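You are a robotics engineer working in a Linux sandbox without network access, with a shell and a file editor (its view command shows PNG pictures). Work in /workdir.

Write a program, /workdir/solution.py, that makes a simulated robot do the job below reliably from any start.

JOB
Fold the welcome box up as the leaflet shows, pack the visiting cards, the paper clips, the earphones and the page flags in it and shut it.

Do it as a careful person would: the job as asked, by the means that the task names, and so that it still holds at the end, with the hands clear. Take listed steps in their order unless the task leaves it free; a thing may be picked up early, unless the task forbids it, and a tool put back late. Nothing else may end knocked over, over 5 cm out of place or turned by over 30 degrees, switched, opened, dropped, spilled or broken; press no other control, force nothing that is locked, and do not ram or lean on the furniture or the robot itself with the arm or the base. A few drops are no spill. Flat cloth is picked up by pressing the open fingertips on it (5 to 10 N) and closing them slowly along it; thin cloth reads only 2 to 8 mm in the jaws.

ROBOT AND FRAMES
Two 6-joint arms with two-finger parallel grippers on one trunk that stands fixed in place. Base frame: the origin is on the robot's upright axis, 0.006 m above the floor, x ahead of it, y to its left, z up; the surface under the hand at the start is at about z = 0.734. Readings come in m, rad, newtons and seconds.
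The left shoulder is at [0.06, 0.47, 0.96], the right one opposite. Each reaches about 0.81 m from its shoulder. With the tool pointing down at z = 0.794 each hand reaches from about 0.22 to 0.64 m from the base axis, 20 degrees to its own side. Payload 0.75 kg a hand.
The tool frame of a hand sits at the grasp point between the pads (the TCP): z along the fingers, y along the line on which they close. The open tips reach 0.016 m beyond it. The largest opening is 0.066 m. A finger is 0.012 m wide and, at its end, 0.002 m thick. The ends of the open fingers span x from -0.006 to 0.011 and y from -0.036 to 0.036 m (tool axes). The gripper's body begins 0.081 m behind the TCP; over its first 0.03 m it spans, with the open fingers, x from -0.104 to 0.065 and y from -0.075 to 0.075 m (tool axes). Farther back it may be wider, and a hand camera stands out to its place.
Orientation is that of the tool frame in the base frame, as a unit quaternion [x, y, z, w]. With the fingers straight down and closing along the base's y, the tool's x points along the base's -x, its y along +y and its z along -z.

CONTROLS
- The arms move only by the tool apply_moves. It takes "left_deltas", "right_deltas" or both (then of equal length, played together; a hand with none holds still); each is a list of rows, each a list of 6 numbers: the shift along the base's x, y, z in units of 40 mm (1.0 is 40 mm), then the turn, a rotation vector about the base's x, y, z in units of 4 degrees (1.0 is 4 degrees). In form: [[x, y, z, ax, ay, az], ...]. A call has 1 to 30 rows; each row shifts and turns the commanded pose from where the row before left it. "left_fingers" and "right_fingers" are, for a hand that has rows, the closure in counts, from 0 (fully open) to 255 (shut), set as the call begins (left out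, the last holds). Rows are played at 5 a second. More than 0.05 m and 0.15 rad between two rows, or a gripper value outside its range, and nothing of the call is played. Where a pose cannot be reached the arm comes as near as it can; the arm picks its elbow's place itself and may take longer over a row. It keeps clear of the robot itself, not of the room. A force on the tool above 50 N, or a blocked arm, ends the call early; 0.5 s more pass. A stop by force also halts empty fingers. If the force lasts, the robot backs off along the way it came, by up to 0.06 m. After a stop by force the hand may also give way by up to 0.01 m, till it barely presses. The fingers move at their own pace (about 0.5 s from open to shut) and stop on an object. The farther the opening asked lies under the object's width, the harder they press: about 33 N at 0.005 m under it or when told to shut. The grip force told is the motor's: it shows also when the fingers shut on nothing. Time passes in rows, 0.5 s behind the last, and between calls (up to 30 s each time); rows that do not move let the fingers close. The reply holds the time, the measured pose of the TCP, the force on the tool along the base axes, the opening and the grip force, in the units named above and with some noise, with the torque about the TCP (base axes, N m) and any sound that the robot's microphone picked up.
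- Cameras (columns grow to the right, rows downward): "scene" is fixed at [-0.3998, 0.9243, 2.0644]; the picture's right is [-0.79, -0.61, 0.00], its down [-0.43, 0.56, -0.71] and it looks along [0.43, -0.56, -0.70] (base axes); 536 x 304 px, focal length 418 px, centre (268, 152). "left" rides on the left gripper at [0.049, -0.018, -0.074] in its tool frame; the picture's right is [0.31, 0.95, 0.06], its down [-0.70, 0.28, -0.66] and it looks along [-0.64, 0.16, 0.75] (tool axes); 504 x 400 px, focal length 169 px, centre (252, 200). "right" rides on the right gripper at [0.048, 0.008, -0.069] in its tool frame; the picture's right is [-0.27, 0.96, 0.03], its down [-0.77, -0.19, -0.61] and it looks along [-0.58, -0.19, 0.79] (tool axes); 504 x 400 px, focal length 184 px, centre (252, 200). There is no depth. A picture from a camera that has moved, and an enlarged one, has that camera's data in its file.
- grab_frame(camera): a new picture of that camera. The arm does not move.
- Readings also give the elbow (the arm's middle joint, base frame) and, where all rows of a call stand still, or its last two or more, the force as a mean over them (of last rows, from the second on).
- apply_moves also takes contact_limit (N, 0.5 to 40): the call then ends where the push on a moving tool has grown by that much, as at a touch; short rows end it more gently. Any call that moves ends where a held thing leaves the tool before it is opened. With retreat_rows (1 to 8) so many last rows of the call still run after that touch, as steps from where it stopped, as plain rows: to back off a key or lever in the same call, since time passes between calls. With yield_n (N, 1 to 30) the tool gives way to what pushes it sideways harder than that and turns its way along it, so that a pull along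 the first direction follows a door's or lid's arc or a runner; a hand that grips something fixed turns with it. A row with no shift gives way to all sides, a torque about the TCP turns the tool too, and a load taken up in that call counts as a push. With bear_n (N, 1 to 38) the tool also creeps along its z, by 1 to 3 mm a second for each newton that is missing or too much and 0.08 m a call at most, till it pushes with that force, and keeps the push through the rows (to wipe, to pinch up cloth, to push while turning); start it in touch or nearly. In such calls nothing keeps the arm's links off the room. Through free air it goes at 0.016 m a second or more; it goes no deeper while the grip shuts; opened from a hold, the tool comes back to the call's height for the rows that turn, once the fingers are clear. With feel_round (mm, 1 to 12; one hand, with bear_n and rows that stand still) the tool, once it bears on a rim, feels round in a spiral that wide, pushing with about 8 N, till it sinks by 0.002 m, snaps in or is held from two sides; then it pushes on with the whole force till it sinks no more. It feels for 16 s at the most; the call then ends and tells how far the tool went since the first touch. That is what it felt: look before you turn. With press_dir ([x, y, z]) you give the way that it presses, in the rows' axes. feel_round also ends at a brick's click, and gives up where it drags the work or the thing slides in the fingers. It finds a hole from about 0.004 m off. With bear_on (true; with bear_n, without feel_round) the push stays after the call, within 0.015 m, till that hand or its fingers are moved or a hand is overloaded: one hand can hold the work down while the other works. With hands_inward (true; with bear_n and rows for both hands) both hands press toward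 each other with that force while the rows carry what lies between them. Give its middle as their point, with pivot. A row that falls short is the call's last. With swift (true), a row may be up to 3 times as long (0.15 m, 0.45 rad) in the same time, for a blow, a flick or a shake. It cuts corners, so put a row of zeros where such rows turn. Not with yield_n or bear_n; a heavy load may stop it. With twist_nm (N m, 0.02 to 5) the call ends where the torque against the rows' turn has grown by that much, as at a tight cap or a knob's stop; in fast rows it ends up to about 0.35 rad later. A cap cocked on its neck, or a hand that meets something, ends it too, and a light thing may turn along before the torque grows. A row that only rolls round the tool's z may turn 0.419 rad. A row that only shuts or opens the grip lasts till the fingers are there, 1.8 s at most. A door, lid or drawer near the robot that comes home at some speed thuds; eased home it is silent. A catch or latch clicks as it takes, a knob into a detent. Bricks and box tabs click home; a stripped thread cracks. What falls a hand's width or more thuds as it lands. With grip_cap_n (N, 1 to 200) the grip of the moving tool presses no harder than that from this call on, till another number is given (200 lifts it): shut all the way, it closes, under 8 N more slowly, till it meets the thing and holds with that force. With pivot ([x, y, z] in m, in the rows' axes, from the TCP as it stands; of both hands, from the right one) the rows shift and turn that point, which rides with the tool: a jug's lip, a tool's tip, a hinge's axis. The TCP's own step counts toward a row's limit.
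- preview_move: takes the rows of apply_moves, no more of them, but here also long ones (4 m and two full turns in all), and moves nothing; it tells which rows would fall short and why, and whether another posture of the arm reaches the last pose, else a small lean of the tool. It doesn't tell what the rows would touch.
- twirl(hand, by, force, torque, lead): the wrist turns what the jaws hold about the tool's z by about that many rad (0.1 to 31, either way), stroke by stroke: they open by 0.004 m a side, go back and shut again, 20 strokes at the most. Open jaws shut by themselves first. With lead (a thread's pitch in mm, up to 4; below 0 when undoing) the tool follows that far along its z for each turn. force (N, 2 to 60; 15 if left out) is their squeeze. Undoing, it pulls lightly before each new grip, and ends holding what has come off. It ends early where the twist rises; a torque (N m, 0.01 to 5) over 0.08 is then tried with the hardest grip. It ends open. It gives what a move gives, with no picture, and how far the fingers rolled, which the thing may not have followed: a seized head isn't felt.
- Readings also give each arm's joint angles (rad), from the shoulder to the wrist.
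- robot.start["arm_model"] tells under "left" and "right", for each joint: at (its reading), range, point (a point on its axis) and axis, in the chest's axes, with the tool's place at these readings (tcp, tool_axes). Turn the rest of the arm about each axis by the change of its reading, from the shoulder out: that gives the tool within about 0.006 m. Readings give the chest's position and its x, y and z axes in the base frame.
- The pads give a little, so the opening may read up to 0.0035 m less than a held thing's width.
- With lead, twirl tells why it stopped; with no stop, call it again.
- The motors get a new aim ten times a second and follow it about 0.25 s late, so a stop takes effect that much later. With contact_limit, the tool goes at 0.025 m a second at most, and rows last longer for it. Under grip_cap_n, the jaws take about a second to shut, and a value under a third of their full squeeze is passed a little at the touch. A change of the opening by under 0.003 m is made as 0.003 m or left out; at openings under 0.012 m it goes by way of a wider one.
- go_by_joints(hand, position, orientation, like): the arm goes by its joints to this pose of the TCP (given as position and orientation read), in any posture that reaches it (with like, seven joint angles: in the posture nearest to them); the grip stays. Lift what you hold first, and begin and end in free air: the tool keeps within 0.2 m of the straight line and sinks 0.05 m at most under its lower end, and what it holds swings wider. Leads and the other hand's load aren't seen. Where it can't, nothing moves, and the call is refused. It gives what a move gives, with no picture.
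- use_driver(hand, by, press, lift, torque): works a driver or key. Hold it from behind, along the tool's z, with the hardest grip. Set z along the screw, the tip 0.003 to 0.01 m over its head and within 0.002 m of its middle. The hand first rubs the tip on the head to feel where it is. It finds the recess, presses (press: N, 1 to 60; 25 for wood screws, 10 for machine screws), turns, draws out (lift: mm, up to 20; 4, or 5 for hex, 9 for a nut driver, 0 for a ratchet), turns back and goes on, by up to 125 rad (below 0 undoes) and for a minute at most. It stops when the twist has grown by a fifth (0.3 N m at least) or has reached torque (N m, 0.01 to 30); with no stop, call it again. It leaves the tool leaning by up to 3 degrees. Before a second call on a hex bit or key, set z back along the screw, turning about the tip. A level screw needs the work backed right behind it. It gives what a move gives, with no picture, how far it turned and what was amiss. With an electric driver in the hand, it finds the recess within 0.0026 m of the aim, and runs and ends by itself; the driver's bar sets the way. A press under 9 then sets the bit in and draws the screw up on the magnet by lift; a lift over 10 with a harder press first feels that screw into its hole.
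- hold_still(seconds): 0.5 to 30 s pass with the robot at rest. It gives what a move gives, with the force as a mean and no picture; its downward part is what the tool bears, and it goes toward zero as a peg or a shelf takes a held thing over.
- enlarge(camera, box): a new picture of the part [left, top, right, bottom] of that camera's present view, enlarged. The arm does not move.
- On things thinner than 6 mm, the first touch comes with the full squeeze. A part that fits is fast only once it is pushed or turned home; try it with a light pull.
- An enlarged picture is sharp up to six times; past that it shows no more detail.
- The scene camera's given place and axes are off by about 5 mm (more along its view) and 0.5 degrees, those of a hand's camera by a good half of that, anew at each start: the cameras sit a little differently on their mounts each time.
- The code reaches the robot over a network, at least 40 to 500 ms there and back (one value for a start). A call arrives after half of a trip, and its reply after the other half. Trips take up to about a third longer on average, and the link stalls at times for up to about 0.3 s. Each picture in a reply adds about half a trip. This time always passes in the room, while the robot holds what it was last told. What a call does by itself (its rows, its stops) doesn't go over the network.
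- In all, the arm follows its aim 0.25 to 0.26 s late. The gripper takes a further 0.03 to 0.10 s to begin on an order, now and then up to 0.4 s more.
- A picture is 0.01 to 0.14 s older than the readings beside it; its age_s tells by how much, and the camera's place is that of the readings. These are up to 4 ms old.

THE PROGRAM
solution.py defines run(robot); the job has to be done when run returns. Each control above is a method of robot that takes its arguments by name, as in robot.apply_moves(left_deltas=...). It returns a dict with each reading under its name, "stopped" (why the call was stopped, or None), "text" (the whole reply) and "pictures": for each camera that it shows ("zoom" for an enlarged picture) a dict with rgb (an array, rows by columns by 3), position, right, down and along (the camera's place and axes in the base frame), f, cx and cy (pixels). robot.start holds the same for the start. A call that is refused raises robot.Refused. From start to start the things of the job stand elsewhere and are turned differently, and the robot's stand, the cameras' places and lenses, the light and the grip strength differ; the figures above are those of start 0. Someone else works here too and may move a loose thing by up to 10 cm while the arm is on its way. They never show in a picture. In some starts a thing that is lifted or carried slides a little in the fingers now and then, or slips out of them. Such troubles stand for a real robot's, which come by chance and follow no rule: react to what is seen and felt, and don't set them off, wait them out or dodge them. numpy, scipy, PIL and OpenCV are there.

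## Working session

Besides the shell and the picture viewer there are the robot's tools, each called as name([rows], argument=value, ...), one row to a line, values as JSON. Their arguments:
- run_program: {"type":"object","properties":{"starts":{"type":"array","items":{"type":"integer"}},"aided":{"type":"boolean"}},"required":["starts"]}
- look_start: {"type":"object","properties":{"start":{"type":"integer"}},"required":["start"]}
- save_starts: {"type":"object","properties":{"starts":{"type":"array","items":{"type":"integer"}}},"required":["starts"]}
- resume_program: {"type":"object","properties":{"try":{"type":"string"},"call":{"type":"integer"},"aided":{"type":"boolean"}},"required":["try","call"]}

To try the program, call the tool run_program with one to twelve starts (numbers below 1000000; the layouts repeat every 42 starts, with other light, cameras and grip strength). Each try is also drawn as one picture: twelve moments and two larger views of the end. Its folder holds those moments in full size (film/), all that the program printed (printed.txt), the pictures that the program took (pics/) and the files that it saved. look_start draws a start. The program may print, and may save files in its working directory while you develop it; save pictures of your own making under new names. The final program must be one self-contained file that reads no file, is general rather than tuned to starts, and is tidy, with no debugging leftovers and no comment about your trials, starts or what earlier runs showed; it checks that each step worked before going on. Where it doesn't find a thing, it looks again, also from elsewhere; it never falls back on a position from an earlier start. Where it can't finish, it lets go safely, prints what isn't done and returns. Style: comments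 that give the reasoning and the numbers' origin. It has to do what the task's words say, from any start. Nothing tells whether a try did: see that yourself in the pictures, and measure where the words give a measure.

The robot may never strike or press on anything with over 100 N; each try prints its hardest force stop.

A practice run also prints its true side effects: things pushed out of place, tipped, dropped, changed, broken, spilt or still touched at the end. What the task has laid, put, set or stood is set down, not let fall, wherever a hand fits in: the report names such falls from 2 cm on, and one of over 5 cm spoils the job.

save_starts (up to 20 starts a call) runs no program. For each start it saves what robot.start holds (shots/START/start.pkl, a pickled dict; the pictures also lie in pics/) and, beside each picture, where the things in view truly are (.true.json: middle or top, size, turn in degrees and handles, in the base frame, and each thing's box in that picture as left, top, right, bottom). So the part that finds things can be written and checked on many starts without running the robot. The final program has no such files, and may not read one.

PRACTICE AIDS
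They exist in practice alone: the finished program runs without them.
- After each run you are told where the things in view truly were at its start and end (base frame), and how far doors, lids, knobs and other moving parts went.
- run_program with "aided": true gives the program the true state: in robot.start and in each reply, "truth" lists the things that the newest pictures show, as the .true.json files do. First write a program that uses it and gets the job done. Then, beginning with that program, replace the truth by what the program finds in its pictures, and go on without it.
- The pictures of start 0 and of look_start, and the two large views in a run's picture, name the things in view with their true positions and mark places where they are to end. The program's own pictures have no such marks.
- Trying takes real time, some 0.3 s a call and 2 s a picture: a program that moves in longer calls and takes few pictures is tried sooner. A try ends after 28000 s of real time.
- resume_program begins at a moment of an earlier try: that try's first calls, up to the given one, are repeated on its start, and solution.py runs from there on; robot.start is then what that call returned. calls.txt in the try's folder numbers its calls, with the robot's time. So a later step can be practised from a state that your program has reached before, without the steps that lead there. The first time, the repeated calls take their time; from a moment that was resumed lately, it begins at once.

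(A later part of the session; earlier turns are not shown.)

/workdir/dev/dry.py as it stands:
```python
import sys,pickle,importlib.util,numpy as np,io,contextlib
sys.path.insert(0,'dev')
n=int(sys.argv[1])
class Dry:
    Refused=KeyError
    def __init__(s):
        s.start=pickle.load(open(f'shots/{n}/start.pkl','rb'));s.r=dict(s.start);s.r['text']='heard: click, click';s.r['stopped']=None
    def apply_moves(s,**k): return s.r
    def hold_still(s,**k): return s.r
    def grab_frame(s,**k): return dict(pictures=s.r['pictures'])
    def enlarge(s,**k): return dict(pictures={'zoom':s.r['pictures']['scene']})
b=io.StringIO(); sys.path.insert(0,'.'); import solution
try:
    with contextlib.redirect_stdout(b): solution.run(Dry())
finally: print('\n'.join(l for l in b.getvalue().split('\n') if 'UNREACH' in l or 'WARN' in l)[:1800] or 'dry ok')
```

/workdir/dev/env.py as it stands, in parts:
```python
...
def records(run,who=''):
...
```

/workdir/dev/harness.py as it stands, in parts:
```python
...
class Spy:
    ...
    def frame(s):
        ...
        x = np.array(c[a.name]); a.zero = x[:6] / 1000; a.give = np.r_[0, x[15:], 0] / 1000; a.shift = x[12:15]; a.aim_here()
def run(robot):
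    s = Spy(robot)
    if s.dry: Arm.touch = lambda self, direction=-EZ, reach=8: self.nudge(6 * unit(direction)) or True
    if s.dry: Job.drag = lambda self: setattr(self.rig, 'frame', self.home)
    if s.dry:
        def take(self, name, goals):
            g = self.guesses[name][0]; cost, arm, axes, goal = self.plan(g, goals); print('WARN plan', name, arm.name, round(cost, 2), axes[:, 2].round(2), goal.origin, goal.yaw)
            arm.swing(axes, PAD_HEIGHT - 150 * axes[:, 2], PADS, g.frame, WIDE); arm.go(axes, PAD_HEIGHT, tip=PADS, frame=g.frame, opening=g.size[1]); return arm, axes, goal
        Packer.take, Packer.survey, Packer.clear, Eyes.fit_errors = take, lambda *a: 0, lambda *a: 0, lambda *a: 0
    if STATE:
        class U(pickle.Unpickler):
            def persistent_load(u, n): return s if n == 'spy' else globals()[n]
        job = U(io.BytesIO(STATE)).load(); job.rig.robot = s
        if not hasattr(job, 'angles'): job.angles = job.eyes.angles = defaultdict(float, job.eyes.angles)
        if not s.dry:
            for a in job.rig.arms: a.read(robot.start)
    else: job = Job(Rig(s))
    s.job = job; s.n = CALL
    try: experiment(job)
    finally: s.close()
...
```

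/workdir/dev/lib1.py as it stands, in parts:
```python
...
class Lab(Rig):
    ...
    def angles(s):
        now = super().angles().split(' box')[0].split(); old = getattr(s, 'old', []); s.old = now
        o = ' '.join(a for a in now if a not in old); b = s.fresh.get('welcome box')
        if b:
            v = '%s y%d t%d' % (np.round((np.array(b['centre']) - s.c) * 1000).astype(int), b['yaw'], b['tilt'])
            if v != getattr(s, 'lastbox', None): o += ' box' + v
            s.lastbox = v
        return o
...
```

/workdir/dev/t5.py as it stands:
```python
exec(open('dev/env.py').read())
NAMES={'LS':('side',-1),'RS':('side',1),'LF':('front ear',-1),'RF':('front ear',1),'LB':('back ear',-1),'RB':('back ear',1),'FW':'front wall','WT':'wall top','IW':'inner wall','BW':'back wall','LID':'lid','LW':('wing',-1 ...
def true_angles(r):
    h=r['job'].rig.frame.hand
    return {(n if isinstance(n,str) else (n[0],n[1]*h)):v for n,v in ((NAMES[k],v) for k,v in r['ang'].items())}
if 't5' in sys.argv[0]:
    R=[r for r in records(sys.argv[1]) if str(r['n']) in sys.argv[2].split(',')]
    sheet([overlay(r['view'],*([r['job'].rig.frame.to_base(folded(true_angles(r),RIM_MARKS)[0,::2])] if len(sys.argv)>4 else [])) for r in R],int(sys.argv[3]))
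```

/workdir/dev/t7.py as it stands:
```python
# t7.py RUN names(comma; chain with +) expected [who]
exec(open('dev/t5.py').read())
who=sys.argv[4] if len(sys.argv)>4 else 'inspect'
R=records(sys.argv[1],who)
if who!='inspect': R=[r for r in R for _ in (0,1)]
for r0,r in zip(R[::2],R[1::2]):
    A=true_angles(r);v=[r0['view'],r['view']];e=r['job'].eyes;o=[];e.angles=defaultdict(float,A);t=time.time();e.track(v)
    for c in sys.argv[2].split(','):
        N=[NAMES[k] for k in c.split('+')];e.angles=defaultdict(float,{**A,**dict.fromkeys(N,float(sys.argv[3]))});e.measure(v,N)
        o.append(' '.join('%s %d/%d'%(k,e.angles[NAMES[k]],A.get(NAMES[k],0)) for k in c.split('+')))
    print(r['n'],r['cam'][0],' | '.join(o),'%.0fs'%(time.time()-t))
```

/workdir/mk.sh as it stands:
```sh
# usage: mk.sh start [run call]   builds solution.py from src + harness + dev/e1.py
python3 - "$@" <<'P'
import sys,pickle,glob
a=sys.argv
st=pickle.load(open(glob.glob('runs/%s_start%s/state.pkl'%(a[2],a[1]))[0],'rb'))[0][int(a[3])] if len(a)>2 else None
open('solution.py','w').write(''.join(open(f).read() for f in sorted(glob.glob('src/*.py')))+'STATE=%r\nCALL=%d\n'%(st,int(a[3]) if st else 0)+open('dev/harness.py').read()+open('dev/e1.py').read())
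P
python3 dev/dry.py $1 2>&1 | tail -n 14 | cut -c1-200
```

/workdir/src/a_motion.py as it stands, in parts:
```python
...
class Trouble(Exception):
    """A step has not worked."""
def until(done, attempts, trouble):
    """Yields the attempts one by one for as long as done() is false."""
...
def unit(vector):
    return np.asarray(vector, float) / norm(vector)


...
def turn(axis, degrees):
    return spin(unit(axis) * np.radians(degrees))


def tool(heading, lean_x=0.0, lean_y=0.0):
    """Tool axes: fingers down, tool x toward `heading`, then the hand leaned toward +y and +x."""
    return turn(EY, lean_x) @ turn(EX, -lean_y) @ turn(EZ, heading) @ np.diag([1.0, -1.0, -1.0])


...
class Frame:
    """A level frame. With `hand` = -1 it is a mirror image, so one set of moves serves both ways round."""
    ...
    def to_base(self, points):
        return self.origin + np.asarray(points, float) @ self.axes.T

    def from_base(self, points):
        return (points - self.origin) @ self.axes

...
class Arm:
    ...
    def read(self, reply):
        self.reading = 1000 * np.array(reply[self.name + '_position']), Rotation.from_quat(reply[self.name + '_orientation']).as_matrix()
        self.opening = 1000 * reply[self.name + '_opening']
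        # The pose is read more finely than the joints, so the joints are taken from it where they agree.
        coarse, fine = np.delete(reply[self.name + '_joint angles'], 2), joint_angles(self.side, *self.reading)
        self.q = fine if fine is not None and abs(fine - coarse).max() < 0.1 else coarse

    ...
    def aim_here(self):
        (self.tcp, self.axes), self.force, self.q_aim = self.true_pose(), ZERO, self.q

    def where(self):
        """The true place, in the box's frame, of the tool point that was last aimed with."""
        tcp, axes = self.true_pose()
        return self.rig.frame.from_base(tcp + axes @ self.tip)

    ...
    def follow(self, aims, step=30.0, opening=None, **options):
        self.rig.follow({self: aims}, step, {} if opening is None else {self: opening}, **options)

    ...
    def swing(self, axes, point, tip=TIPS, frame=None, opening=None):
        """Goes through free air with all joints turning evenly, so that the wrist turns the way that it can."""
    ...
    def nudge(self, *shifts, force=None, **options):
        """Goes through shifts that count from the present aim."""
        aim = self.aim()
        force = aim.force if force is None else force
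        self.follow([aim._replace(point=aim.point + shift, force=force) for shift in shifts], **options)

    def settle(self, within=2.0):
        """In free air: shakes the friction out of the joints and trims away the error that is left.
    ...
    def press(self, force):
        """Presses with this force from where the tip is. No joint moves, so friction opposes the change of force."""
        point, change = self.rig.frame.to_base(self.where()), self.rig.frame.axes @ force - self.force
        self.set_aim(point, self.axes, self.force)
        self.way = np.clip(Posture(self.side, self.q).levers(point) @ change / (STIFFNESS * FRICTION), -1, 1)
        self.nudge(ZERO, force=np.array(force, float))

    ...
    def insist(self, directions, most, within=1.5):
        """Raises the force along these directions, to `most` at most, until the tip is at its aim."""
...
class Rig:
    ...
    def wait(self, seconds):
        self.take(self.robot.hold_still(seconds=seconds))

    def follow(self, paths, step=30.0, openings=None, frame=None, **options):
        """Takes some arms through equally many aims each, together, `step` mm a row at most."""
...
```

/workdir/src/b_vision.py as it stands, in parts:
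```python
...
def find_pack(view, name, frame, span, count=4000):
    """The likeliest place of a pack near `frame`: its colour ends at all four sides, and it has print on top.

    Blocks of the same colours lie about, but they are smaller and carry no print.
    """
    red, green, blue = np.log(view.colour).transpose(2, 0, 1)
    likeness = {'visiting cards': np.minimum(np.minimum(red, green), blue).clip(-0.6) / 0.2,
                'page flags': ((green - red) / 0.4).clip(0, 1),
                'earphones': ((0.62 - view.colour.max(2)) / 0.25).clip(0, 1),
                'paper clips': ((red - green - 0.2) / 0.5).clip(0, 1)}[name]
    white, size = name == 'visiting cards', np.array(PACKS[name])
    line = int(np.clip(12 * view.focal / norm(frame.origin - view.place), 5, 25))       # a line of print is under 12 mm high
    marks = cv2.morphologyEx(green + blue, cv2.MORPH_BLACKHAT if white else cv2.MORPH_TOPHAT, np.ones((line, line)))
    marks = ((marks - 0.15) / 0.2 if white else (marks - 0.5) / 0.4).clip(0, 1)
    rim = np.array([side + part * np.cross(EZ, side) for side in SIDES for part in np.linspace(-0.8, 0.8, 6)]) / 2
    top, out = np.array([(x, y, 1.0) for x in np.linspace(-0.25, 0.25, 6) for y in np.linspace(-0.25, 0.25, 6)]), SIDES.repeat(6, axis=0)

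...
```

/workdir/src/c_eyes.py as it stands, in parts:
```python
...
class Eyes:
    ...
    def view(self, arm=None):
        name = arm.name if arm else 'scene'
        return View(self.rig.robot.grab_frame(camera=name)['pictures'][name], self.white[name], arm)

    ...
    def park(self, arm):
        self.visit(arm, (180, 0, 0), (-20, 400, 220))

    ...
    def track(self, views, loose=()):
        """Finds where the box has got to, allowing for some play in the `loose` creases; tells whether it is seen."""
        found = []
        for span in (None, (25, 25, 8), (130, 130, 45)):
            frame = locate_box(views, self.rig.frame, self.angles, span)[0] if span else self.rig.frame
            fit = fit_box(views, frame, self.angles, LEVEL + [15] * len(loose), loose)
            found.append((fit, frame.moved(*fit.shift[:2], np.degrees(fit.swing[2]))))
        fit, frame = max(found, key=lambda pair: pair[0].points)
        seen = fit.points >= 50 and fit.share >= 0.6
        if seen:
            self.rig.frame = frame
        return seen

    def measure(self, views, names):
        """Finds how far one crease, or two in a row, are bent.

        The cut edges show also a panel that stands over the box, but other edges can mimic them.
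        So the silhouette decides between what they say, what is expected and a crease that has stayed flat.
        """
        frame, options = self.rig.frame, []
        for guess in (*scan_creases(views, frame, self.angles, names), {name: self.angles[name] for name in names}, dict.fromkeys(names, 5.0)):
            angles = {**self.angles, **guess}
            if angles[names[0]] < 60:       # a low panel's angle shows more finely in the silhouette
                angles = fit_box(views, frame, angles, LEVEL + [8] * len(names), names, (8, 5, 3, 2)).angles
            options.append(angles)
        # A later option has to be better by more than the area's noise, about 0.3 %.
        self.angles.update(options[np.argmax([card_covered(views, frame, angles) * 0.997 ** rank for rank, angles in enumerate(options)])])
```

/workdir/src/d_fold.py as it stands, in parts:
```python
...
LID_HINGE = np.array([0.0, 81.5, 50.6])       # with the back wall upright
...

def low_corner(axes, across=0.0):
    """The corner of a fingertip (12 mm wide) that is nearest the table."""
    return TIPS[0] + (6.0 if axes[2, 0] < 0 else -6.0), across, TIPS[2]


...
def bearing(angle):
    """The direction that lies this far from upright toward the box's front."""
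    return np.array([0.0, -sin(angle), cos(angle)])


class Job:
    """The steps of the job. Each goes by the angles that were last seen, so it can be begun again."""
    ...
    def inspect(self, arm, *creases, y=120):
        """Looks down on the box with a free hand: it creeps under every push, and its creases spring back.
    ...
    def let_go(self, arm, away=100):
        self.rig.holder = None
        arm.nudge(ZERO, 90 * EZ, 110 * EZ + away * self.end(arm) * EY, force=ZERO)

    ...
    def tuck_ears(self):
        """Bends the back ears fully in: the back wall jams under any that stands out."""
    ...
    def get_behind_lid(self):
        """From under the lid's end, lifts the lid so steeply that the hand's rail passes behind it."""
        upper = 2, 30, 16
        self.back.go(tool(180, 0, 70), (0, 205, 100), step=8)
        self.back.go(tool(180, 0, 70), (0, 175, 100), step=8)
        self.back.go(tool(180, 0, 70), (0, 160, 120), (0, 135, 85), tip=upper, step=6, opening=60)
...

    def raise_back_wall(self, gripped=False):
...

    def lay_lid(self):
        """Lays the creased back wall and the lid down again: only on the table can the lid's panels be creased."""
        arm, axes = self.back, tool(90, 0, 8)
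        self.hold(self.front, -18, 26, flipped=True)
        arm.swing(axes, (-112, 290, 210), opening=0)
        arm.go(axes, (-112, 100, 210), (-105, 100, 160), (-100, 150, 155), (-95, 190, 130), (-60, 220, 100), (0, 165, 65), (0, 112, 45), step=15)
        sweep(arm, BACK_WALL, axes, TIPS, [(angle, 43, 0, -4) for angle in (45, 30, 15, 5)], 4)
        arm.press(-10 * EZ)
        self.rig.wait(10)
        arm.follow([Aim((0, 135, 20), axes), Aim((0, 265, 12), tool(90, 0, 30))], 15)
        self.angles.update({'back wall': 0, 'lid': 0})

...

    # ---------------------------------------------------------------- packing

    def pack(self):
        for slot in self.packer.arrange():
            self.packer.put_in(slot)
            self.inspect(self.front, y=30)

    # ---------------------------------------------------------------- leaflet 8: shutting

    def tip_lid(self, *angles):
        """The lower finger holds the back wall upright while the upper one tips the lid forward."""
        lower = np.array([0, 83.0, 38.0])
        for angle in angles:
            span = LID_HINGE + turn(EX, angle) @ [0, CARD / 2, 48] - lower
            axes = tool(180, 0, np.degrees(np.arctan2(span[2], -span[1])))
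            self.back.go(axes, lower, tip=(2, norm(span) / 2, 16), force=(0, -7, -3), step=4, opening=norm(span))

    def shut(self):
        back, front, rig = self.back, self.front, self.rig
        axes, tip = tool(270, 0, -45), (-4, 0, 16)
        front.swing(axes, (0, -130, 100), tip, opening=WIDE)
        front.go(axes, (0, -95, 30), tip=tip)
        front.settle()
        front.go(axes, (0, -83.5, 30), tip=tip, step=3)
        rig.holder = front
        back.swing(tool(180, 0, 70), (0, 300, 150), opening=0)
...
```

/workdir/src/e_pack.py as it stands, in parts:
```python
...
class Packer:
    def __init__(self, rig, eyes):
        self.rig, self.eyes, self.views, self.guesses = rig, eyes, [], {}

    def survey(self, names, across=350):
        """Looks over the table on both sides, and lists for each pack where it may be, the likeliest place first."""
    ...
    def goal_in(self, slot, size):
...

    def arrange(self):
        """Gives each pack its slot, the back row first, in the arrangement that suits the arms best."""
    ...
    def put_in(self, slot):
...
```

View /workdir/pics/m.png

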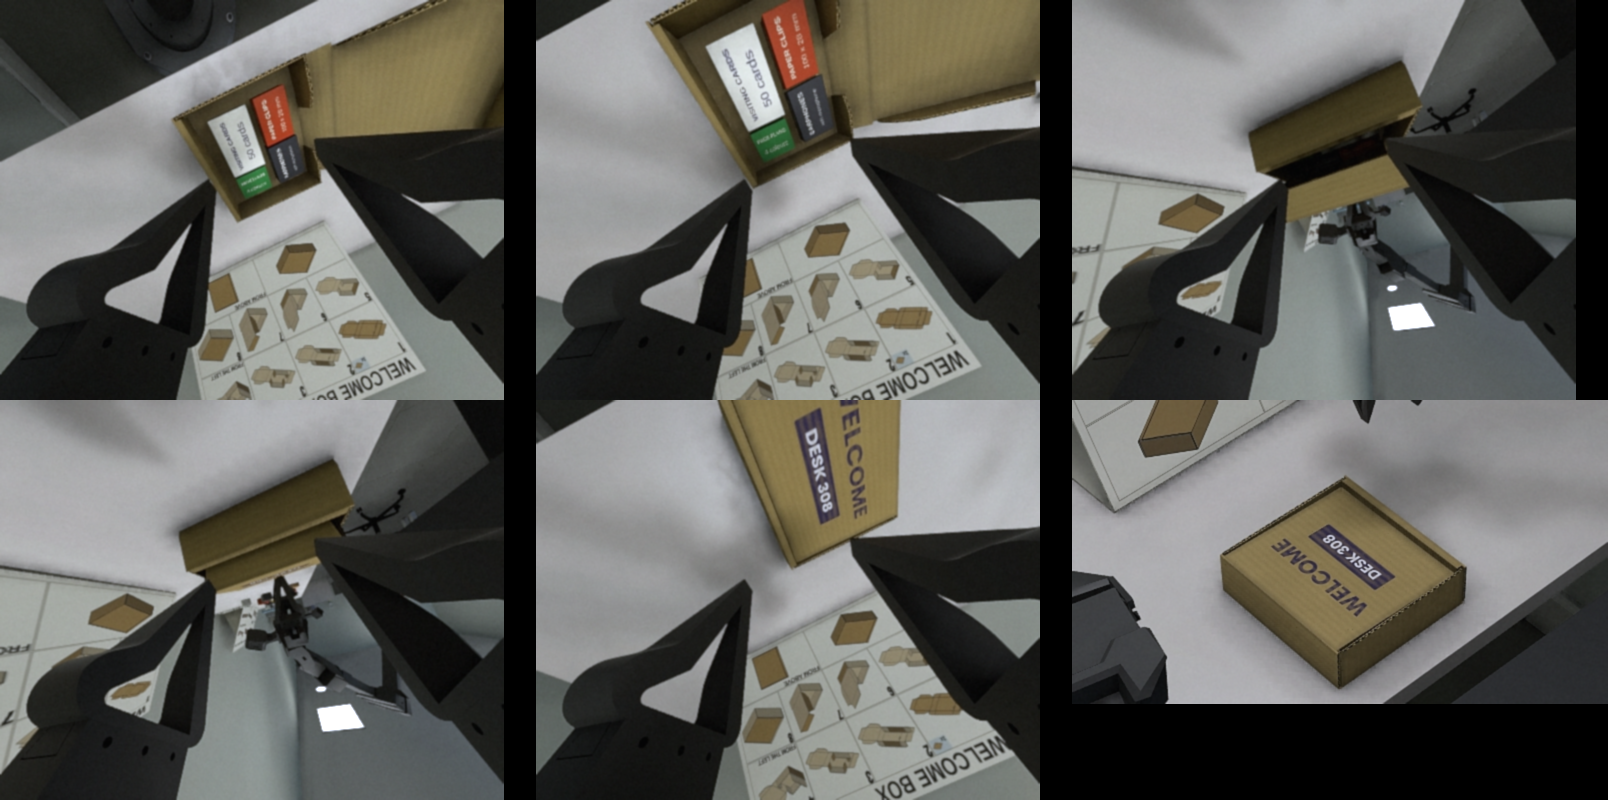

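```bash
cd /workdir && python3 - <<'E'
p='src/d_fold.py'; s=open(p).read()
s=s.replace('''            if seen:
                return
        raise Trouble('the box is not to be seen')''','''            if seen:
                return views
        raise Trouble('the box is not to be seen')''')
a=s.index("    def pack(self):"); b=s.index("    # ---------------------------------------------------------------- leaflet 8")
s=s[:a]+'''    def pack(self):
        packer = self.packer
        packer.slots = packer.slots or packer.arrange()
        for _ in until(lambda: not packer.missing, range(8), 'not all four packs lie in the box'):
            packer.put_in(next(slot for slot in packer.slots if slot.name in packer.missing))
            packer.take_stock(self.inspect(self.front, y=30))

'''+s[b:]
a=s.index("    def shut(self):")
s=s[:a]+'''    def brace(self):
        """Sets the front hand against the front wall, so that the other cannot push the box away."""
        arm = self.front
        arm.swing(FLAP_HAND, (0, -135, 100), FLAP_TIP, opening=WIDE)
        arm.go(FLAP_HAND, (0, -125, 40), (0, -95, 30), tip=FLAP_TIP)
        arm.settle()
        arm.go(FLAP_HAND, (0, -83.5, 30), tip=FLAP_TIP, step=3)
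        self.rig.holder = arm

    def sight_lid(self, expected):
        """The front hand backs off and looks at the lid from the front; gives its angle from upright."""
        self.front.go(FLAP_HAND, (0, -125, self.front.where()[2]), (0, -135, 100), tip=FLAP_TIP, step=8)
        self.angles.update({'back wall': 89, 'lid': expected})
        self.eyes.measure([self.eyes.view(self.front)], ['lid'])
        return self.angles['lid'] - 1

    def tuck_flap(self, angle):
        """With the lid tipped to `angle`, pushes the flap in and leads it down behind the front wall."""
        back, front = self.back, self.front
        self.tip_lid(30, 42, 54, angle)
        self.rig.holder = None
        back.press((0, -1, -3))
        front.nudge(-15 * EY, force=ZERO, step=2)
        lid = self.sight_lid(angle + 4)
        if lid > 72:        # any lower, the flap's edge does not clear the wall
            return False
        # Pushed straight toward the lid's hinge, the flap bends and the lid stays where it is.
        line = unit(153 * bearing(lid) + 22 * bearing(lid + self.angles['flap']))
        front.go(FLAP_HAND, LID_HINGE + 185 * line, tip=FLAP_TIP)
        front.settle()
        front.go(FLAP_HAND, LID_HINGE + 147 * line, tip=FLAP_TIP, step=4)
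        held = back.aim()
        self.rig.follow({front: [Aim(point, FLAP_HAND, FLAP_TIP, np.array([0, 2, -2])) for point in ((0, -65, 77), (0, -68, 64))],
                         back: [held._replace(axes=turn(EX, part * (76 - lid)) @ held.axes) for part in (0.5, 1)]}, 3, {back: 54})
        front.nudge(-25 * EY, force=ZERO, step=8)
        rest, self.angles['flap'] = self.angles['flap'], 94
        # From 77 degrees on, the flap's edge was below the wall's top when it was let go.
        inside = self.sight_lid(81) >= 77
        self.angles['flap'] = rest
        return inside

    def shut(self):
        back, front = self.back, self.front

        def is_shut():
            return self.angles['back wall'] > 80 and self.angles['back wall'] + self.angles['lid'] > 173

        for _ in until(is_shut, range(3), 'the lid would not stay shut'):
            self.brace()
            back.swing(tool(180, 0, 70), (0, 320, 150), opening=0)
            back.go(tool(180, 0, 70), (0, 310, 75), (0, 250, 70), step=12)
            self.get_behind_lid()
            back.go(tool(180, 0, 60), (0, 125, 38), tip=(2, 30, 16), step=6)
            back.settle()
            for angle in (60, 56, 62, 52):
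                if self.tuck_flap(angle):
                    front.go(FLAP_HAND, (0, -85, 115), (0, -53, 110), tip=FLAP_TIP, step=15)
                    front.go(FLAP_HAND, (0, -53, 58), tip=FLAP_TIP, step=3)
                    front.insist([EZ], 10)
                    self.rig.wait(20)
                    break
                self.brace()
            self.rig.holder = None
            back.nudge(ZERO, 20 * EY + 20 * EZ, 230 * EY + 70 * EZ, force=ZERO, step=8)
            self.let_go(front)
            self.eyes.park(back)
            self.rig.wait(20)       # the flap holds the lid by friction alone, so give it time to creep
            self.inspect(front, ['back wall', 'lid'], y=60)

    # ---------------------------------------------------------------- the whole job

    def stand_clear(self):
        """Both hands ease off, open, rise and go aside."""
        self.rig.holder = None
        for arm in sorted(self.rig.arms, key=lambda arm: -arm.where()[2]):
            try:
                arm.aim_here()
                arm.nudge(ZERO, ZERO, ZERO, opening=arm.opening + 12, grip_cap_n=200)
                arm.nudge(max(130 - arm.where()[2], 0) * EZ, step=10)
                self.eyes.park(arm)
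            except Trouble as trouble:
                print('While standing clear:', trouble)

    def attempt(self, step):
        for again in range(2):
            try:
                if again and self.front:
                    self.inspect(self.front, y=60)
                step()
                return True
            except Trouble as trouble:
                print('Trouble:', trouble)
                self.stand_clear()
        return False

    def do(self):
        steps = [('find the blank', self.look), ('make room for it', self.make_room), ('slide it to the work place', self.drag),
                 ('fold the sides up', self.fold_sides), ('fold the ears in', self.fold_ears),
                 ('fold the front wall and lock its tabs', self.build_front_wall), ('fold the back wall up', self.fold_back_wall),
                 ("fold the lid's wings and flap", self.fold_lid_panels), ('stand the lid up', self.stand_lid_up),
                 ('pack the four things', self.pack), ('shut the lid', self.shut)]
        while steps and self.attempt(steps[0][1]):
            steps.pop(0)
        self.stand_clear()
        print('Not done: ' + '; '.join(name for name, _ in steps) if steps else 'The box is folded, packed and shut.')
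'''
s=s.replace('''    def lay_lid(self):''','''    def fold_back_wall(self):
        self.tuck_ears()
        self.raise_back_wall(gripped=True)

    def lay_lid(self):''')
s=s.replace('''

def low_corner''','''FLAP_HAND, FLAP_TIP = tool(270, 0, -45), (-4, 0, 16)      # the front hand at the flap, and its foremost corner


def low_corner''',1)
open(p,'w').write(s)
p='src/e_pack.py'; s=open(p).read()
s=s.replace("        self.rig, self.eyes, self.views, self.guesses = rig, eyes, [], {}\n","        self.rig, self.eyes, self.views, self.guesses = rig, eyes, [], {}\n        self.slots, self.missing = [], set(PACKS)\n")
s+='''
    def take_stock(self, views):
        """Notes which packs are not seen in the box."""
        self.missing = set()
        for slot in self.slots:
            found = [find_pack(view, slot.name, self.goal_in(slot, PACKS[slot.name]), (25, 25, 25), 1000) for view in views]
            print(slot.name, [(round(pack.score, 2), self.rig.frame.from_base(pack.frame.origin)[:2].round()) for pack in found])
            if max(pack.score for pack in found) < 0.3:
                self.missing.add(slot.name)
'''
open(p,'w').write(s)
open('src/f_main.py','w').write('''

def run(robot):
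    Job(Rig(robot)).do()
''')
p='src/c_eyes.py'; s=open(p).read()
s=s.replace("            if angles[names[0]] < 60:       # a low panel's angle shows more finely in the silhouette","            if angles[names[0]] < 60 or 'lid' in names:       # the silhouette shows these angles more finely")
open(p,'w').write(s)
E
cat > /tmp/t9.py <<'E'
exec(open('dev/t5.py').read())
P={'earphones':(34,31),'paper clips':(-36,35),'visiting cards':(-23,-24),'page flags':(48,-25)}
for r in records('062','inspect')[:10]:
    f=r['job'].rig.frame
    print(r['n'],['%.2f %s'%(p.score,f.from_base(p.frame.origin)[:2].round()) for p in (find_pack(r['view'],n,Frame(f.to_base([*xy,3]),f.yaw),(25,25,25),1000) for n,xy in P.items())])
E
python3 /tmp/t9.py; python3 dev/t7.py 062 LID 70 shut.view;python3 dev/t7.py 062 BW+LID 40 | tail -n 2
```

```text
600 ['0.04 [66. 62.]', '0.00 [-53.  60.]', '0.01 [-0. -1.]', '0.00 [ 57. -40.]']
602 ['0.06 [63. 63.]', '0.00 [-36.  45.]', '0.01 [-45.   1.]', '0.00 [ 57. -40.]']
640 ['0.25 [33. 30.]', '0.00 [-54.  53.]', '0.08 [ 9. -3.]', '0.00 [49.  0.]']
642 ['0.42 [36. 30.]', '0.00 [-37.  51.]', '0.08 [4. 0.]', '0.00 [40.  2.]']
663 ['0.23 [37. 31.]', '0.84 [-34.  35.]', '0.13 [-11.  -4.]', '0.01 [40.  7.]']
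665 ['0.39 [34. 30.]', '0.59 [-36.  35.]', '0.14 [-22.   1.]', '0.01 [47.  6.]']
692 ['0.17 [ 7. 31.]', '0.84 [-34.  37.]', '1.00 [-23. -25.]', '0.01 [29. -6.]']
694 ['0.38 [34. 32.]', '0.48 [-36.  38.]', '1.00 [-22. -24.]', '0.01 [29.  6.]']
714 ['0.19 [33. 24.]', '0.85 [-33.  37.]', '1.00 [-22. -25.]', '0.76 [ 53. -27.]']
716 ['0.35 [34. 32.]', '0.63 [-35.  37.]', '1.00 [-22. -25.]', '0.86 [ 50. -27.]']
741 r LID 64/65 2s
747 r LID 80/80 2s
716 r BW 38/38 LID -1/0 2s
758 r BW 89/90 LID 87/91 2s
```

```bash
cd /workdir && python3 - <<'E'
p='src/b_vision.py'; s=open(p).read()
s=s.replace("'earphones': ((0.62 - view.colour.max(2)) / 0.25).clip(0, 1),","'earphones': np.minimum((0.62 - view.colour.max(2)) / 0.25, (0.4 + blue - red) / 0.2).clip(0, 1),")
open(p,'w').write(s)
E
python3 /tmp/t9.py | cut -c1-30; cat > dev/e1.py <<'E'
def experiment(job):
    job.do()
E
cat > st.sh <<'E'
# usage: st.sh RUNGLOB   one line a step
for d in runs/$1*/; do echo "== $d $(grep -v '^[a-z]* *[a-z]* \[(' $d/printed.txt | cut -c1-150 | tail -n 6)"; grep "MEASURE\|STOP\|click\|TRACK False" $d/log.txt | sed 's/ MEASURE /:/; s/^\([0-9]*\) .*STOP \(.\{0,28\}\).*/\1:STOP(\2)/; s/^\([0-9]*\) [a-z_.]* [^c]*\(click.*\)/\1:\2/' | tr '\n' ' '; echo; done
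E
sh mk.sh 2
```

```text
600 ['0.01 [51. 59.]', '0.00 [
602 ['0.00 [43. 16.]', '0.00 [
640 ['0.85 [39. 33.]', '0.00 [
642 ['0.84 [36. 33.]', '0.00 [
663 ['0.84 [41. 34.]', '0.84 [
665 ['0.86 [36. 34.]', '0.59 [
692 ['0.81 [40. 33.]', '0.84 [
694 ['0.82 [36. 33.]', '0.48 [
714 ['0.82 [40. 40.]', '0.85 [
716 ['0.86 [36. 40.]', '0.63 [
    ~~~~^^
  File "/workdir/solution.py", line 1262, in pack
    packer.slots = packer.slots or packer.arrange()
                                   ~~~~~~~~~~~~~~^^
  File "/workdir/solution.py", line 1555, in arrange
    for across in until(lambda: self.guesses[name], (420, 250, 120), 'the %s are not to be seen' % name):
                  ~~~~~^^^^^^^^^^^^^^^^^^^^^^^^^^^^^^^^^^^^^^^^^^^^^^^^^^^^^^^^^^^^^^^^^^^^^^^^^^^^^^^^^
  File "/workdir/solution.py", line 24, in until
    if done():
       ~~~~^^
  File "/workdir/solution.py", line 1555, in <lambda>
    for across in until(lambda: self.guesses[name], (420, 250, 120), 'the %s are not to be seen' % name):
                                ~~~~~~~~~~~~^^^^^^
KeyError: 'visiting cards'
```

```bash
cd /workdir && sed -i 's/^    if STATE:$/    if s.dry and not STATE: Job.pack = lambda self: 0\n    if STATE:/' dev/harness.py && sh mk.sh 2
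```

```text
WARN 96 fold_sides.fold hands 8 table 15 platform 95 [0, -52, 3] [-64, 55, 32]
```

run_program(starts=[2,16,0,5], aided=true)

```text
start 2: the program did not end by itself; ended at 393 s after 192 calls; force stops 0; side effects: welcome is still touched; welcome left side is still touched; welcome left front ear is still touched; picture: runs/063_start2/film.png
truly, at the start (base frame, m): welcome box middle [0.438, -0.068, 0.74], turned 163.0 degrees; visiting cards middle [0.3, -0.51, 0.749], turned -170.0 degrees; welcome box inside top [0.437, -0.069, 0.741], turned 163.0 degrees; paper clips middle [0.506, -0.385, 0.748], turned 129.0 degrees; earphones middle [0.575, 0.241, 0.749], turned -27.0 degrees; page flags middle [0.601, 0.379, 0.747], turned -44.0 degrees; welcome box right front ear middle [0.364, 0.068, 0.74], turned to -0.0 degrees (shut 90.0, open 0.0); welcome box right side middle [0.332, -0.034, 0.74], turned to 0.0 degrees (shut 90.0, open 0.0); welcome box lid middle [0.376, -0.265, 0.74], turned to 0.0 degrees (shut 90.0, open 0.0); welcome box left lid wing middle [0.471, -0.299, 0.74], turned to 0.0 degrees (shut 90.0, open 0.0); welcome box front wall middle [0.47, 0.034, 0.74], turned to -0.0 degrees (shut 90.0, open 0.0); welcome box wall top middle [0.478, 0.06, 0.74], turned to -0.0 degrees (shut 90.0, open 0.0); welcome box back wall middle [0.406, -0.169, 0.74], turned to -0.0 degrees (shut 90.0, open 0.0); welcome box inner wall middle [0.486, 0.087, 0.74], turned to 0.0 degrees (shut 90.0, open 0.0); welcome box left back ear middle [0.512, -0.202, 0.74], turned to 0.0 degrees (shut 90.0, open 0.0); welcome box lid flap middle [0.347, -0.357, 0.74], turned to 0.0 degrees (shut 90.0, open 0.0)
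truly, at the end (base frame, m): welcome box middle [0.402, -0.004, 0.74], turned -179.0 degrees; visiting cards middle [0.3, -0.51, 0.749], turned -170.0 degrees; welcome box inside top [0.402, -0.006, 0.741], turned -179.0 degrees; paper clips middle [0.593, -0.435, 0.748], turned -91.0 degrees; earphones middle [0.575, 0.241, 0.749], turned -27.0 degrees; page flags middle [0.601, 0.379, 0.747], turned -44.0 degrees; welcome box front wall middle [0.401, 0.102, 0.74], turned to 0.0 degrees (shut 90.0, open 0.0); welcome box left back ear middle [0.474, -0.109, 0.759], turned to 0.1 degrees (shut 90.0, open 0.0); welcome box back wall middle [0.403, -0.11, 0.74], turned to 0.0 degrees (shut 90.0, open 0.0); welcome box left side middle [0.473, -0.003, 0.759], turned to 128.9 degrees (shut 90.0, open 0.0); welcome box wall top middle [0.401, 0.13, 0.74], turned to -0.0 degrees (shut 90.0, open 0.0); welcome box left front ear middle [0.478, 0.103, 0.764], turned to -15.0 degrees (shut 90.0, open 0.0); welcome box inner wall middle [0.4, 0.157, 0.74], turned to -0.0 degrees (shut 90.0, open 0.0); welcome box right side middle [0.311, -0.005, 0.764], turned to 78.6 degrees (shut 90.0, open 0.0); welcome box right back ear middle [0.312, -0.111, 0.764], turned to 0.1 degrees (shut 90.0, open 0.0); welcome box lid middle [0.404, -0.211, 0.74], turned to -0.0 degrees (shut 90.0, open 0.0)
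truly, parts that move: welcome box right front ear turns from 90 (shut) to 0 (open) degrees: -0 at the start, -8.8 to -0 on the way, -1 at the end; welcome box right side turns from 90 (shut) to 0 (open) degrees: 0 at the start, 0 to 132.3 on the way, 78.6 at the end; welcome box lid turns from 90 (shut) to 0 (open) degrees: 0 at the start, 0 to 0 on the way, -0 at the end; welcome box left lid wing turns from 90 (shut) to 0 (open) degrees: 0 at the start, 0 to 0 on the way, 0 at the end; welcome box front wall turns from 90 (shut) to 0 (open) degrees: -0 at the start, -0 to 0.1 on the way, 0 at the end; welcome box wall top turns from 90 (shut) to 0 (open) degrees: -0 at the start, -0 to -0 on the way, -0 at the end; welcome box back wall turns from 90 (shut) to 0 (open) degrees: -0 at the start, -0.4 to 0.1 on the way, 0 at the end; welcome box inner wall turns from 90 (shut) to 0 (open) degrees: 0 at the start, 0 to 0 on the way, -0 at the end

start 16: the simulator could not run this start; take another

start 0: the program did not end by itself; ended at 323 s after 163 calls; force stops 0; side effects: none; picture: runs/063_start0/film.png
truly, at the start (base frame, m): welcome box middle [0.337, -0.112, 0.735], turned -9.0 degrees; visiting cards middle [0.523, 0.282, 0.744], turned 97.0 degrees; welcome box inside top [0.337, -0.11, 0.736], turned -9.0 degrees; paper clips middle [0.379, 0.316, 0.743], turned -16.0 degrees; earphones middle [0.54, -0.362, 0.744], turned 134.0 degrees; page flags middle [0.365, -0.359, 0.743], turned -128.0 degrees; welcome box lid middle [0.371, 0.093, 0.735], turned to 0.0 degrees (shut 90.0, open 0.0); welcome box left lid wing middle [0.272, 0.112, 0.735], turned to 0.0 degrees (shut 90.0, open 0.0); welcome box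 lid flap middle [0.387, 0.188, 0.735], turned to 0.0 degrees (shut 90.0, open 0.0); welcome box back wall middle [0.354, -0.007, 0.735], turned to -0.0 degrees (shut 90.0, open 0.0); welcome box left back ear middle [0.245, 0.011, 0.735], turned to 0.0 degrees (shut 90.0, open 0.0); welcome box right lid wing middle [0.471, 0.079, 0.735], turned to 0.0 degrees (shut 90.0, open 0.0); welcome box right back ear middle [0.464, -0.026, 0.735], turned to 0.0 degrees (shut 90.0, open 0.0); welcome box left side middle [0.227, -0.093, 0.735], turned to -0.0 degrees (shut 90.0, open 0.0); welcome box right front ear middle [0.429, -0.236, 0.735], turned to -0.0 degrees (shut 90.0, open 0.0); welcome box inner wall middle [0.31, -0.271, 0.735], turned to 0.0 degrees (shut 90.0, open 0.0)
truly, at the end (base frame, m): welcome box middle [0.337, -0.112, 0.735], turned -9.0 degrees; visiting cards middle [0.499, 0.416, 0.744], turned -180.0 degrees; welcome box inside top [0.337, -0.11, 0.736], turned -9.0 degrees; paper clips middle [0.602, 0.294, 0.743], turned -180.0 degrees; earphones middle [0.54, -0.362, 0.744], turned 134.0 degrees; page flags middle [0.445, -0.427, 0.743], turned -90.0 degrees; fuse carrier middle [0.35, 0.465, 0.754], turned -39.0 degrees; fuse block middle [0.35, 0.465, 0.743], turned -39.0 degrees; fuse module middle [0.452, 0.533, 0.751], turned -136.0 degrees; welcome box inner wall middle [0.31, -0.271, 0.735], turned to 0.0 degrees (shut 90.0, open 0.0); welcome box right front ear middle [0.429, -0.236, 0.735], turned to -0.0 degrees (shut 90.0, open 0.0); welcome box wall top middle [0.315, -0.244, 0.735], turned to -0.0 degrees (shut 90.0, open 0.0); welcome box front wall middle [0.319, -0.217, 0.735], turned to -0.0 degrees (shut 90.0, open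 0.0); mains module middle [0.596, 0.487, 0.751], turned -62.0 degrees; welcome box lid flap middle [0.387, 0.188, 0.735], turned to 0.0 degrees (shut 90.0, open 0.0); end block middle [0.402, 0.654, 0.749], turned -145.0 degrees
truly, parts that move: welcome box lid turns from 90 (shut) to 0 (open) degrees: 0 at the start, 0 to 0 on the way, 0 at the end; welcome box left lid wing turns from 90 (shut) to 0 (open) degrees: 0 at the start, 0 to 0 on the way, 0 at the end; welcome box lid flap turns from 90 (shut) to 0 (open) degrees: 0 at the start, 0 to 0 on the way, 0 at the end; welcome box back wall turns from 90 (shut) to 0 (open) degrees: -0 at the start, -0 to -0 on the way, -0 at the end; welcome box left back ear turns from 90 (shut) to 0 (open) degrees: 0 at the start, 0 to 0 on the way, 0 at the end; welcome box right lid wing turns from 90 (shut) to 0 (open) degrees: 0 at the start, 0 to 0 on the way, 0 at the end; welcome box right back ear turns from 90 (shut) to 0 (open) degrees: 0 at the start, 0 to 0 on the way, 0 at the end; welcome box left side turns from 90 (shut) to 0 (open) degrees: -0 at the start, -0 to -0 on the way, -0 at the end

start 5: the program did not end by itself; ended at 238 s after 133 calls; force stops 0; side effects: none; picture: runs/063_start5/film.png
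truly, at the start (base frame, m): welcome box middle [0.331, -0.079, 0.738], turned 9.0 degrees; visiting cards middle [0.397, 0.296, 0.746], turned -75.0 degrees; welcome box inside top [0.331, -0.078, 0.739], turned 9.0 degrees; paper clips middle [0.385, 0.443, 0.746], turned 97.0 degrees; earphones middle [0.391, -0.354, 0.748], turned -80.0 degrees; page flags middle [0.495, -0.264, 0.746], turned 5.0 degrees; welcome box right lid wing middle [0.397, 0.145, 0.738], turned to 0.0 degrees (shut 90.0, open 0.0); welcome box lid middle [0.298, 0.125, 0.738], turned to 0.0 degrees (shut 90.0, open 0.0); welcome box lid flap middle [0.283, 0.221, 0.738], turned to 0.0 degrees (shut 90.0, open 0.0); welcome box right back ear middle [0.424, 0.043, 0.738], turned to 0.0 degrees (shut 90.0, open 0.0); welcome box front wall middle [0.348, -0.184, 0.738], turned to -0.0 degrees (shut 90.0, open 0.0); welcome box back wall middle [0.314, 0.026, 0.738], turned to -0.0 degrees (shut 90.0, open 0.0); welcome box wall top middle [0.352, -0.212, 0.738], turned to -0.0 degrees (shut 90.0, open 0.0); welcome box left side middle [0.221, -0.097, 0.738], turned to -0.0 degrees (shut 90.0, open 0.0); welcome box left front ear middle [0.238, -0.203, 0.738], turned to -0.0 degrees (shut 90.0, open 0.0); welcome box inner wall middle [0.357, -0.239, 0.738], turned to 0.0 degrees (shut 90.0, open 0.0)
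truly, at the end (base frame, m): welcome box middle [0.331, -0.079, 0.738], turned 9.0 degrees; visiting cards middle [0.555, 0.349, 0.746], turned 180.0 degrees; welcome box inside top [0.331, -0.078, 0.739], turned 9.0 degrees; paper clips middle [0.385, 0.443, 0.746], turned 97.0 degrees; earphones middle [0.391, -0.354, 0.748], turned -80.0 degrees; page flags middle [0.492, -0.351, 0.746], turned -90.0 degrees; mains module middle [0.504, 0.476, 0.754], turned -74.0 degrees; welcome box inner wall middle [0.357, -0.239, 0.738], turned to 0.0 degrees (shut 90.0, open 0.0); fuse carrier middle [0.223, 0.512, 0.757], turned -49.0 degrees; fuse module middle [0.329, 0.583, 0.754], turned -46.0 degrees; fuse block middle [0.223, 0.512, 0.746], turned -49.0 degrees; welcome box wall top middle [0.352, -0.212, 0.738], turned to -0.0 degrees (shut 90.0, open 0.0); welcome box lid flap middle [0.283, 0.221, 0.738], turned to 0.0 degrees (shut 90.0, open 0.0); welcome box front wall middle [0.348, -0.184, 0.738], turned to -0.0 degrees (shut 90.0, open 0.0); mains module middle [0.393, 0.645, 0.754], turned -105.0 degrees; welcome box left front ear middle [0.238, -0.203, 0.738], turned to -0.0 degrees (shut 90.0, open 0.0)
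truly, parts that move: welcome box right lid wing turns from 90 (shut) to 0 (open) degrees: 0 at the start, 0 to 0 on the way, 0 at the end; welcome box lid turns from 90 (shut) to 0 (open) degrees: 0 at the start, 0 to 0 on the way, 0 at the end; welcome box lid flap turns from 90 (shut) to 0 (open) degrees: 0 at the start, 0 to 0 on the way, 0 at the end; welcome box right back ear turns from 90 (shut) to 0 (open) degrees: 0 at the start, 0 to 0 on the way, 0 at the end; welcome box front wall turns from 90 (shut) to 0 (open) degrees: -0 at the start, -0 to -0 on the way, -0 at the end; welcome box back wall turns from 90 (shut) to 0 (open) degrees: -0 at the start, -0 to -0 on the way, -0 at the end; welcome box wall top turns from 90 (shut) to 0 (open) degrees: -0 at the start, -0 to -0 on the way, -0 at the end; welcome box left side turns from 90 (shut) to 0 (open) degrees: -0 at the start, -0 to -0 on the way, -0 at the end
```

```bash
cd /workdir; ls -la --time-style=full-iso runs/ | tail -n 6; for d in runs/063*/; do echo == $d; ls -la --time-style=full-iso $d | cut -c25-; tail -n 5 $d/printed.txt | cut -c1-300; tail -n 2 $d/calls.txt | cut -c1-200; tail -n 2 $d/log.txt | cut -c1-150; done; free -m; df -h . | tail -n 1; uptime
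```

```text
drwxr-xr-x  4 agent agent 4096 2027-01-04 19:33:56.033160807 +0000 061_start14
drwxr-xr-x  4 agent agent 4096 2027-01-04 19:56:05.885209412 +0000 062_start14
drwxr-xr-x  4 agent agent 4096 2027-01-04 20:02:02.189222434 +0000 063_start0
drwxr-xr-x  4 agent agent 4096 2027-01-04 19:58:36.829214928 +0000 063_start16
drwxr-xr-x  4 agent agent 4096 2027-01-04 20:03:57.685226655 +0000 063_start2
drwxr-xr-x  4 agent agent 4096 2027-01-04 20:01:22.477220983 +0000 063_start5
== runs/063_start0/

t    4096 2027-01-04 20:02:02.189222434 +0000 .
t    4096 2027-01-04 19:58:36.637214921 +0000 ..
t    3705 1970-01-01 00:00:00.000000000 +0000 calls.txt
t    4096 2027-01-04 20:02:02.173222434 +0000 film
t 1120627 1970-01-01 00:00:00.000000000 +0000 film.png
t    7681 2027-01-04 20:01:51.921443990 +0000 log.txt
t    4096 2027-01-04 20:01:52.294405298 +0000 pics
t       0 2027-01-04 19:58:36.588056823 +0000 printed.txt
t   95723 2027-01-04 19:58:36.302651240 +0000 solution.py
162 320.8 s grab_frame
163 323.0 s apply_moves
160 survey.view grab_frame left
161 survey.visit L -69,460,250.1 e-2,-1,0 F-5,0,-0 w66.0  
== runs/063_start16/

t  4096 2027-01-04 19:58:36.829214928 +0000 .
t  4096 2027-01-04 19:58:36.637214921 +0000 ..
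t 20480 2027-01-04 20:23:11.309194928 +0000 .link
t 19129 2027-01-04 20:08:01.641670263 +0000 log.txt
t  4096 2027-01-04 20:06:15.633292952 +0000 pics
t     0 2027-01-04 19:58:36.285214909 +0000 printed.txt
t 95723 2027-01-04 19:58:36.004039628 +0000 solution.py
307 press_tabs.let_go L -63,75,154.8 e3,-2,3 F-4,5,2 LS88 RS88 LF89 RF89 FW86 WT85 IW22 box8,-13,-1 
308 press_tabs.release_wall R 43,-77,50.8 e-1,1,0 F4,6,-2 w36.0 FW84 WT83 box8,-31,-1 
== runs/063_start2/

t    4096 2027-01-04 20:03:57.685226655 +0000 .
t    4096 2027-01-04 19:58:36.637214921 +0000 ..
t    4397 1970-01-01 00:00:00.000000000 +0000 calls.txt
t    4096 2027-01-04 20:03:57.657226654 +0000 film
t 1196534 1970-01-01 00:00:00.000000000 +0000 film.png
t    9912 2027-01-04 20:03:38.577225957 +0000 log.txt
t    4096 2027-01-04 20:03:18.259586404 +0000 pics
t       0 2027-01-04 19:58:36.753214926 +0000 printed.txt
t   95723 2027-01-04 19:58:36.482679689 +0000 solution.py
191 391.9 s apply_moves
192 392.8 s apply_moves
190 fold_sides.fold R 64,60,33.5 e4,5,4 f-2,0,-2 F-15,8,3 LS126 LF-8 box-1,5,0 
191 fold.insist R 63,60,33.0 e3,5,4 f-4,0,-3 F-14,6,2 LS127 LF-12 box-2,5,0 
== runs/063_start5/

t    4096 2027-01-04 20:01:22.477220983 +0000 .
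t    4096 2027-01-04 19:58:36.637214921 +0000 ..
t    2985 1970-01-01 00:00:00.000000000 +0000 calls.txt
t    4096 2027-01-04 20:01:22.457220982 +0000 film
t 1246742 1970-01-01 00:00:00.000000000 +0000 film.png
t    6305 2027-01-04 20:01:12.925220634 +0000 log.txt
t    4096 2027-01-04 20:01:12.014635239 +0000 pics
t       0 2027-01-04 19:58:36.922235743 +0000 printed.txt
t   95723 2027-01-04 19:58:36.643932059 +0000 solution.py
132 236.0 s grab_frame
133 237.9 s apply_moves
132 survey.view grab_frame right
133 park.visit R -2,-326,221.2 e1,-1,1 F5,0,1 w66.0  
               total        used        free      shared  buff/cache   available
Mem:            3984         247        3836          13          49        3737
Swap:              0           0           0
/dev/vda        252G   21G   61G  26% /
 20:53:23 up  7:10,  0 users,  load average: 0.00, 0.03, 0.65tail: cannot open 'runs/063_start16//calls.txt' for reading: No such file or directory
```

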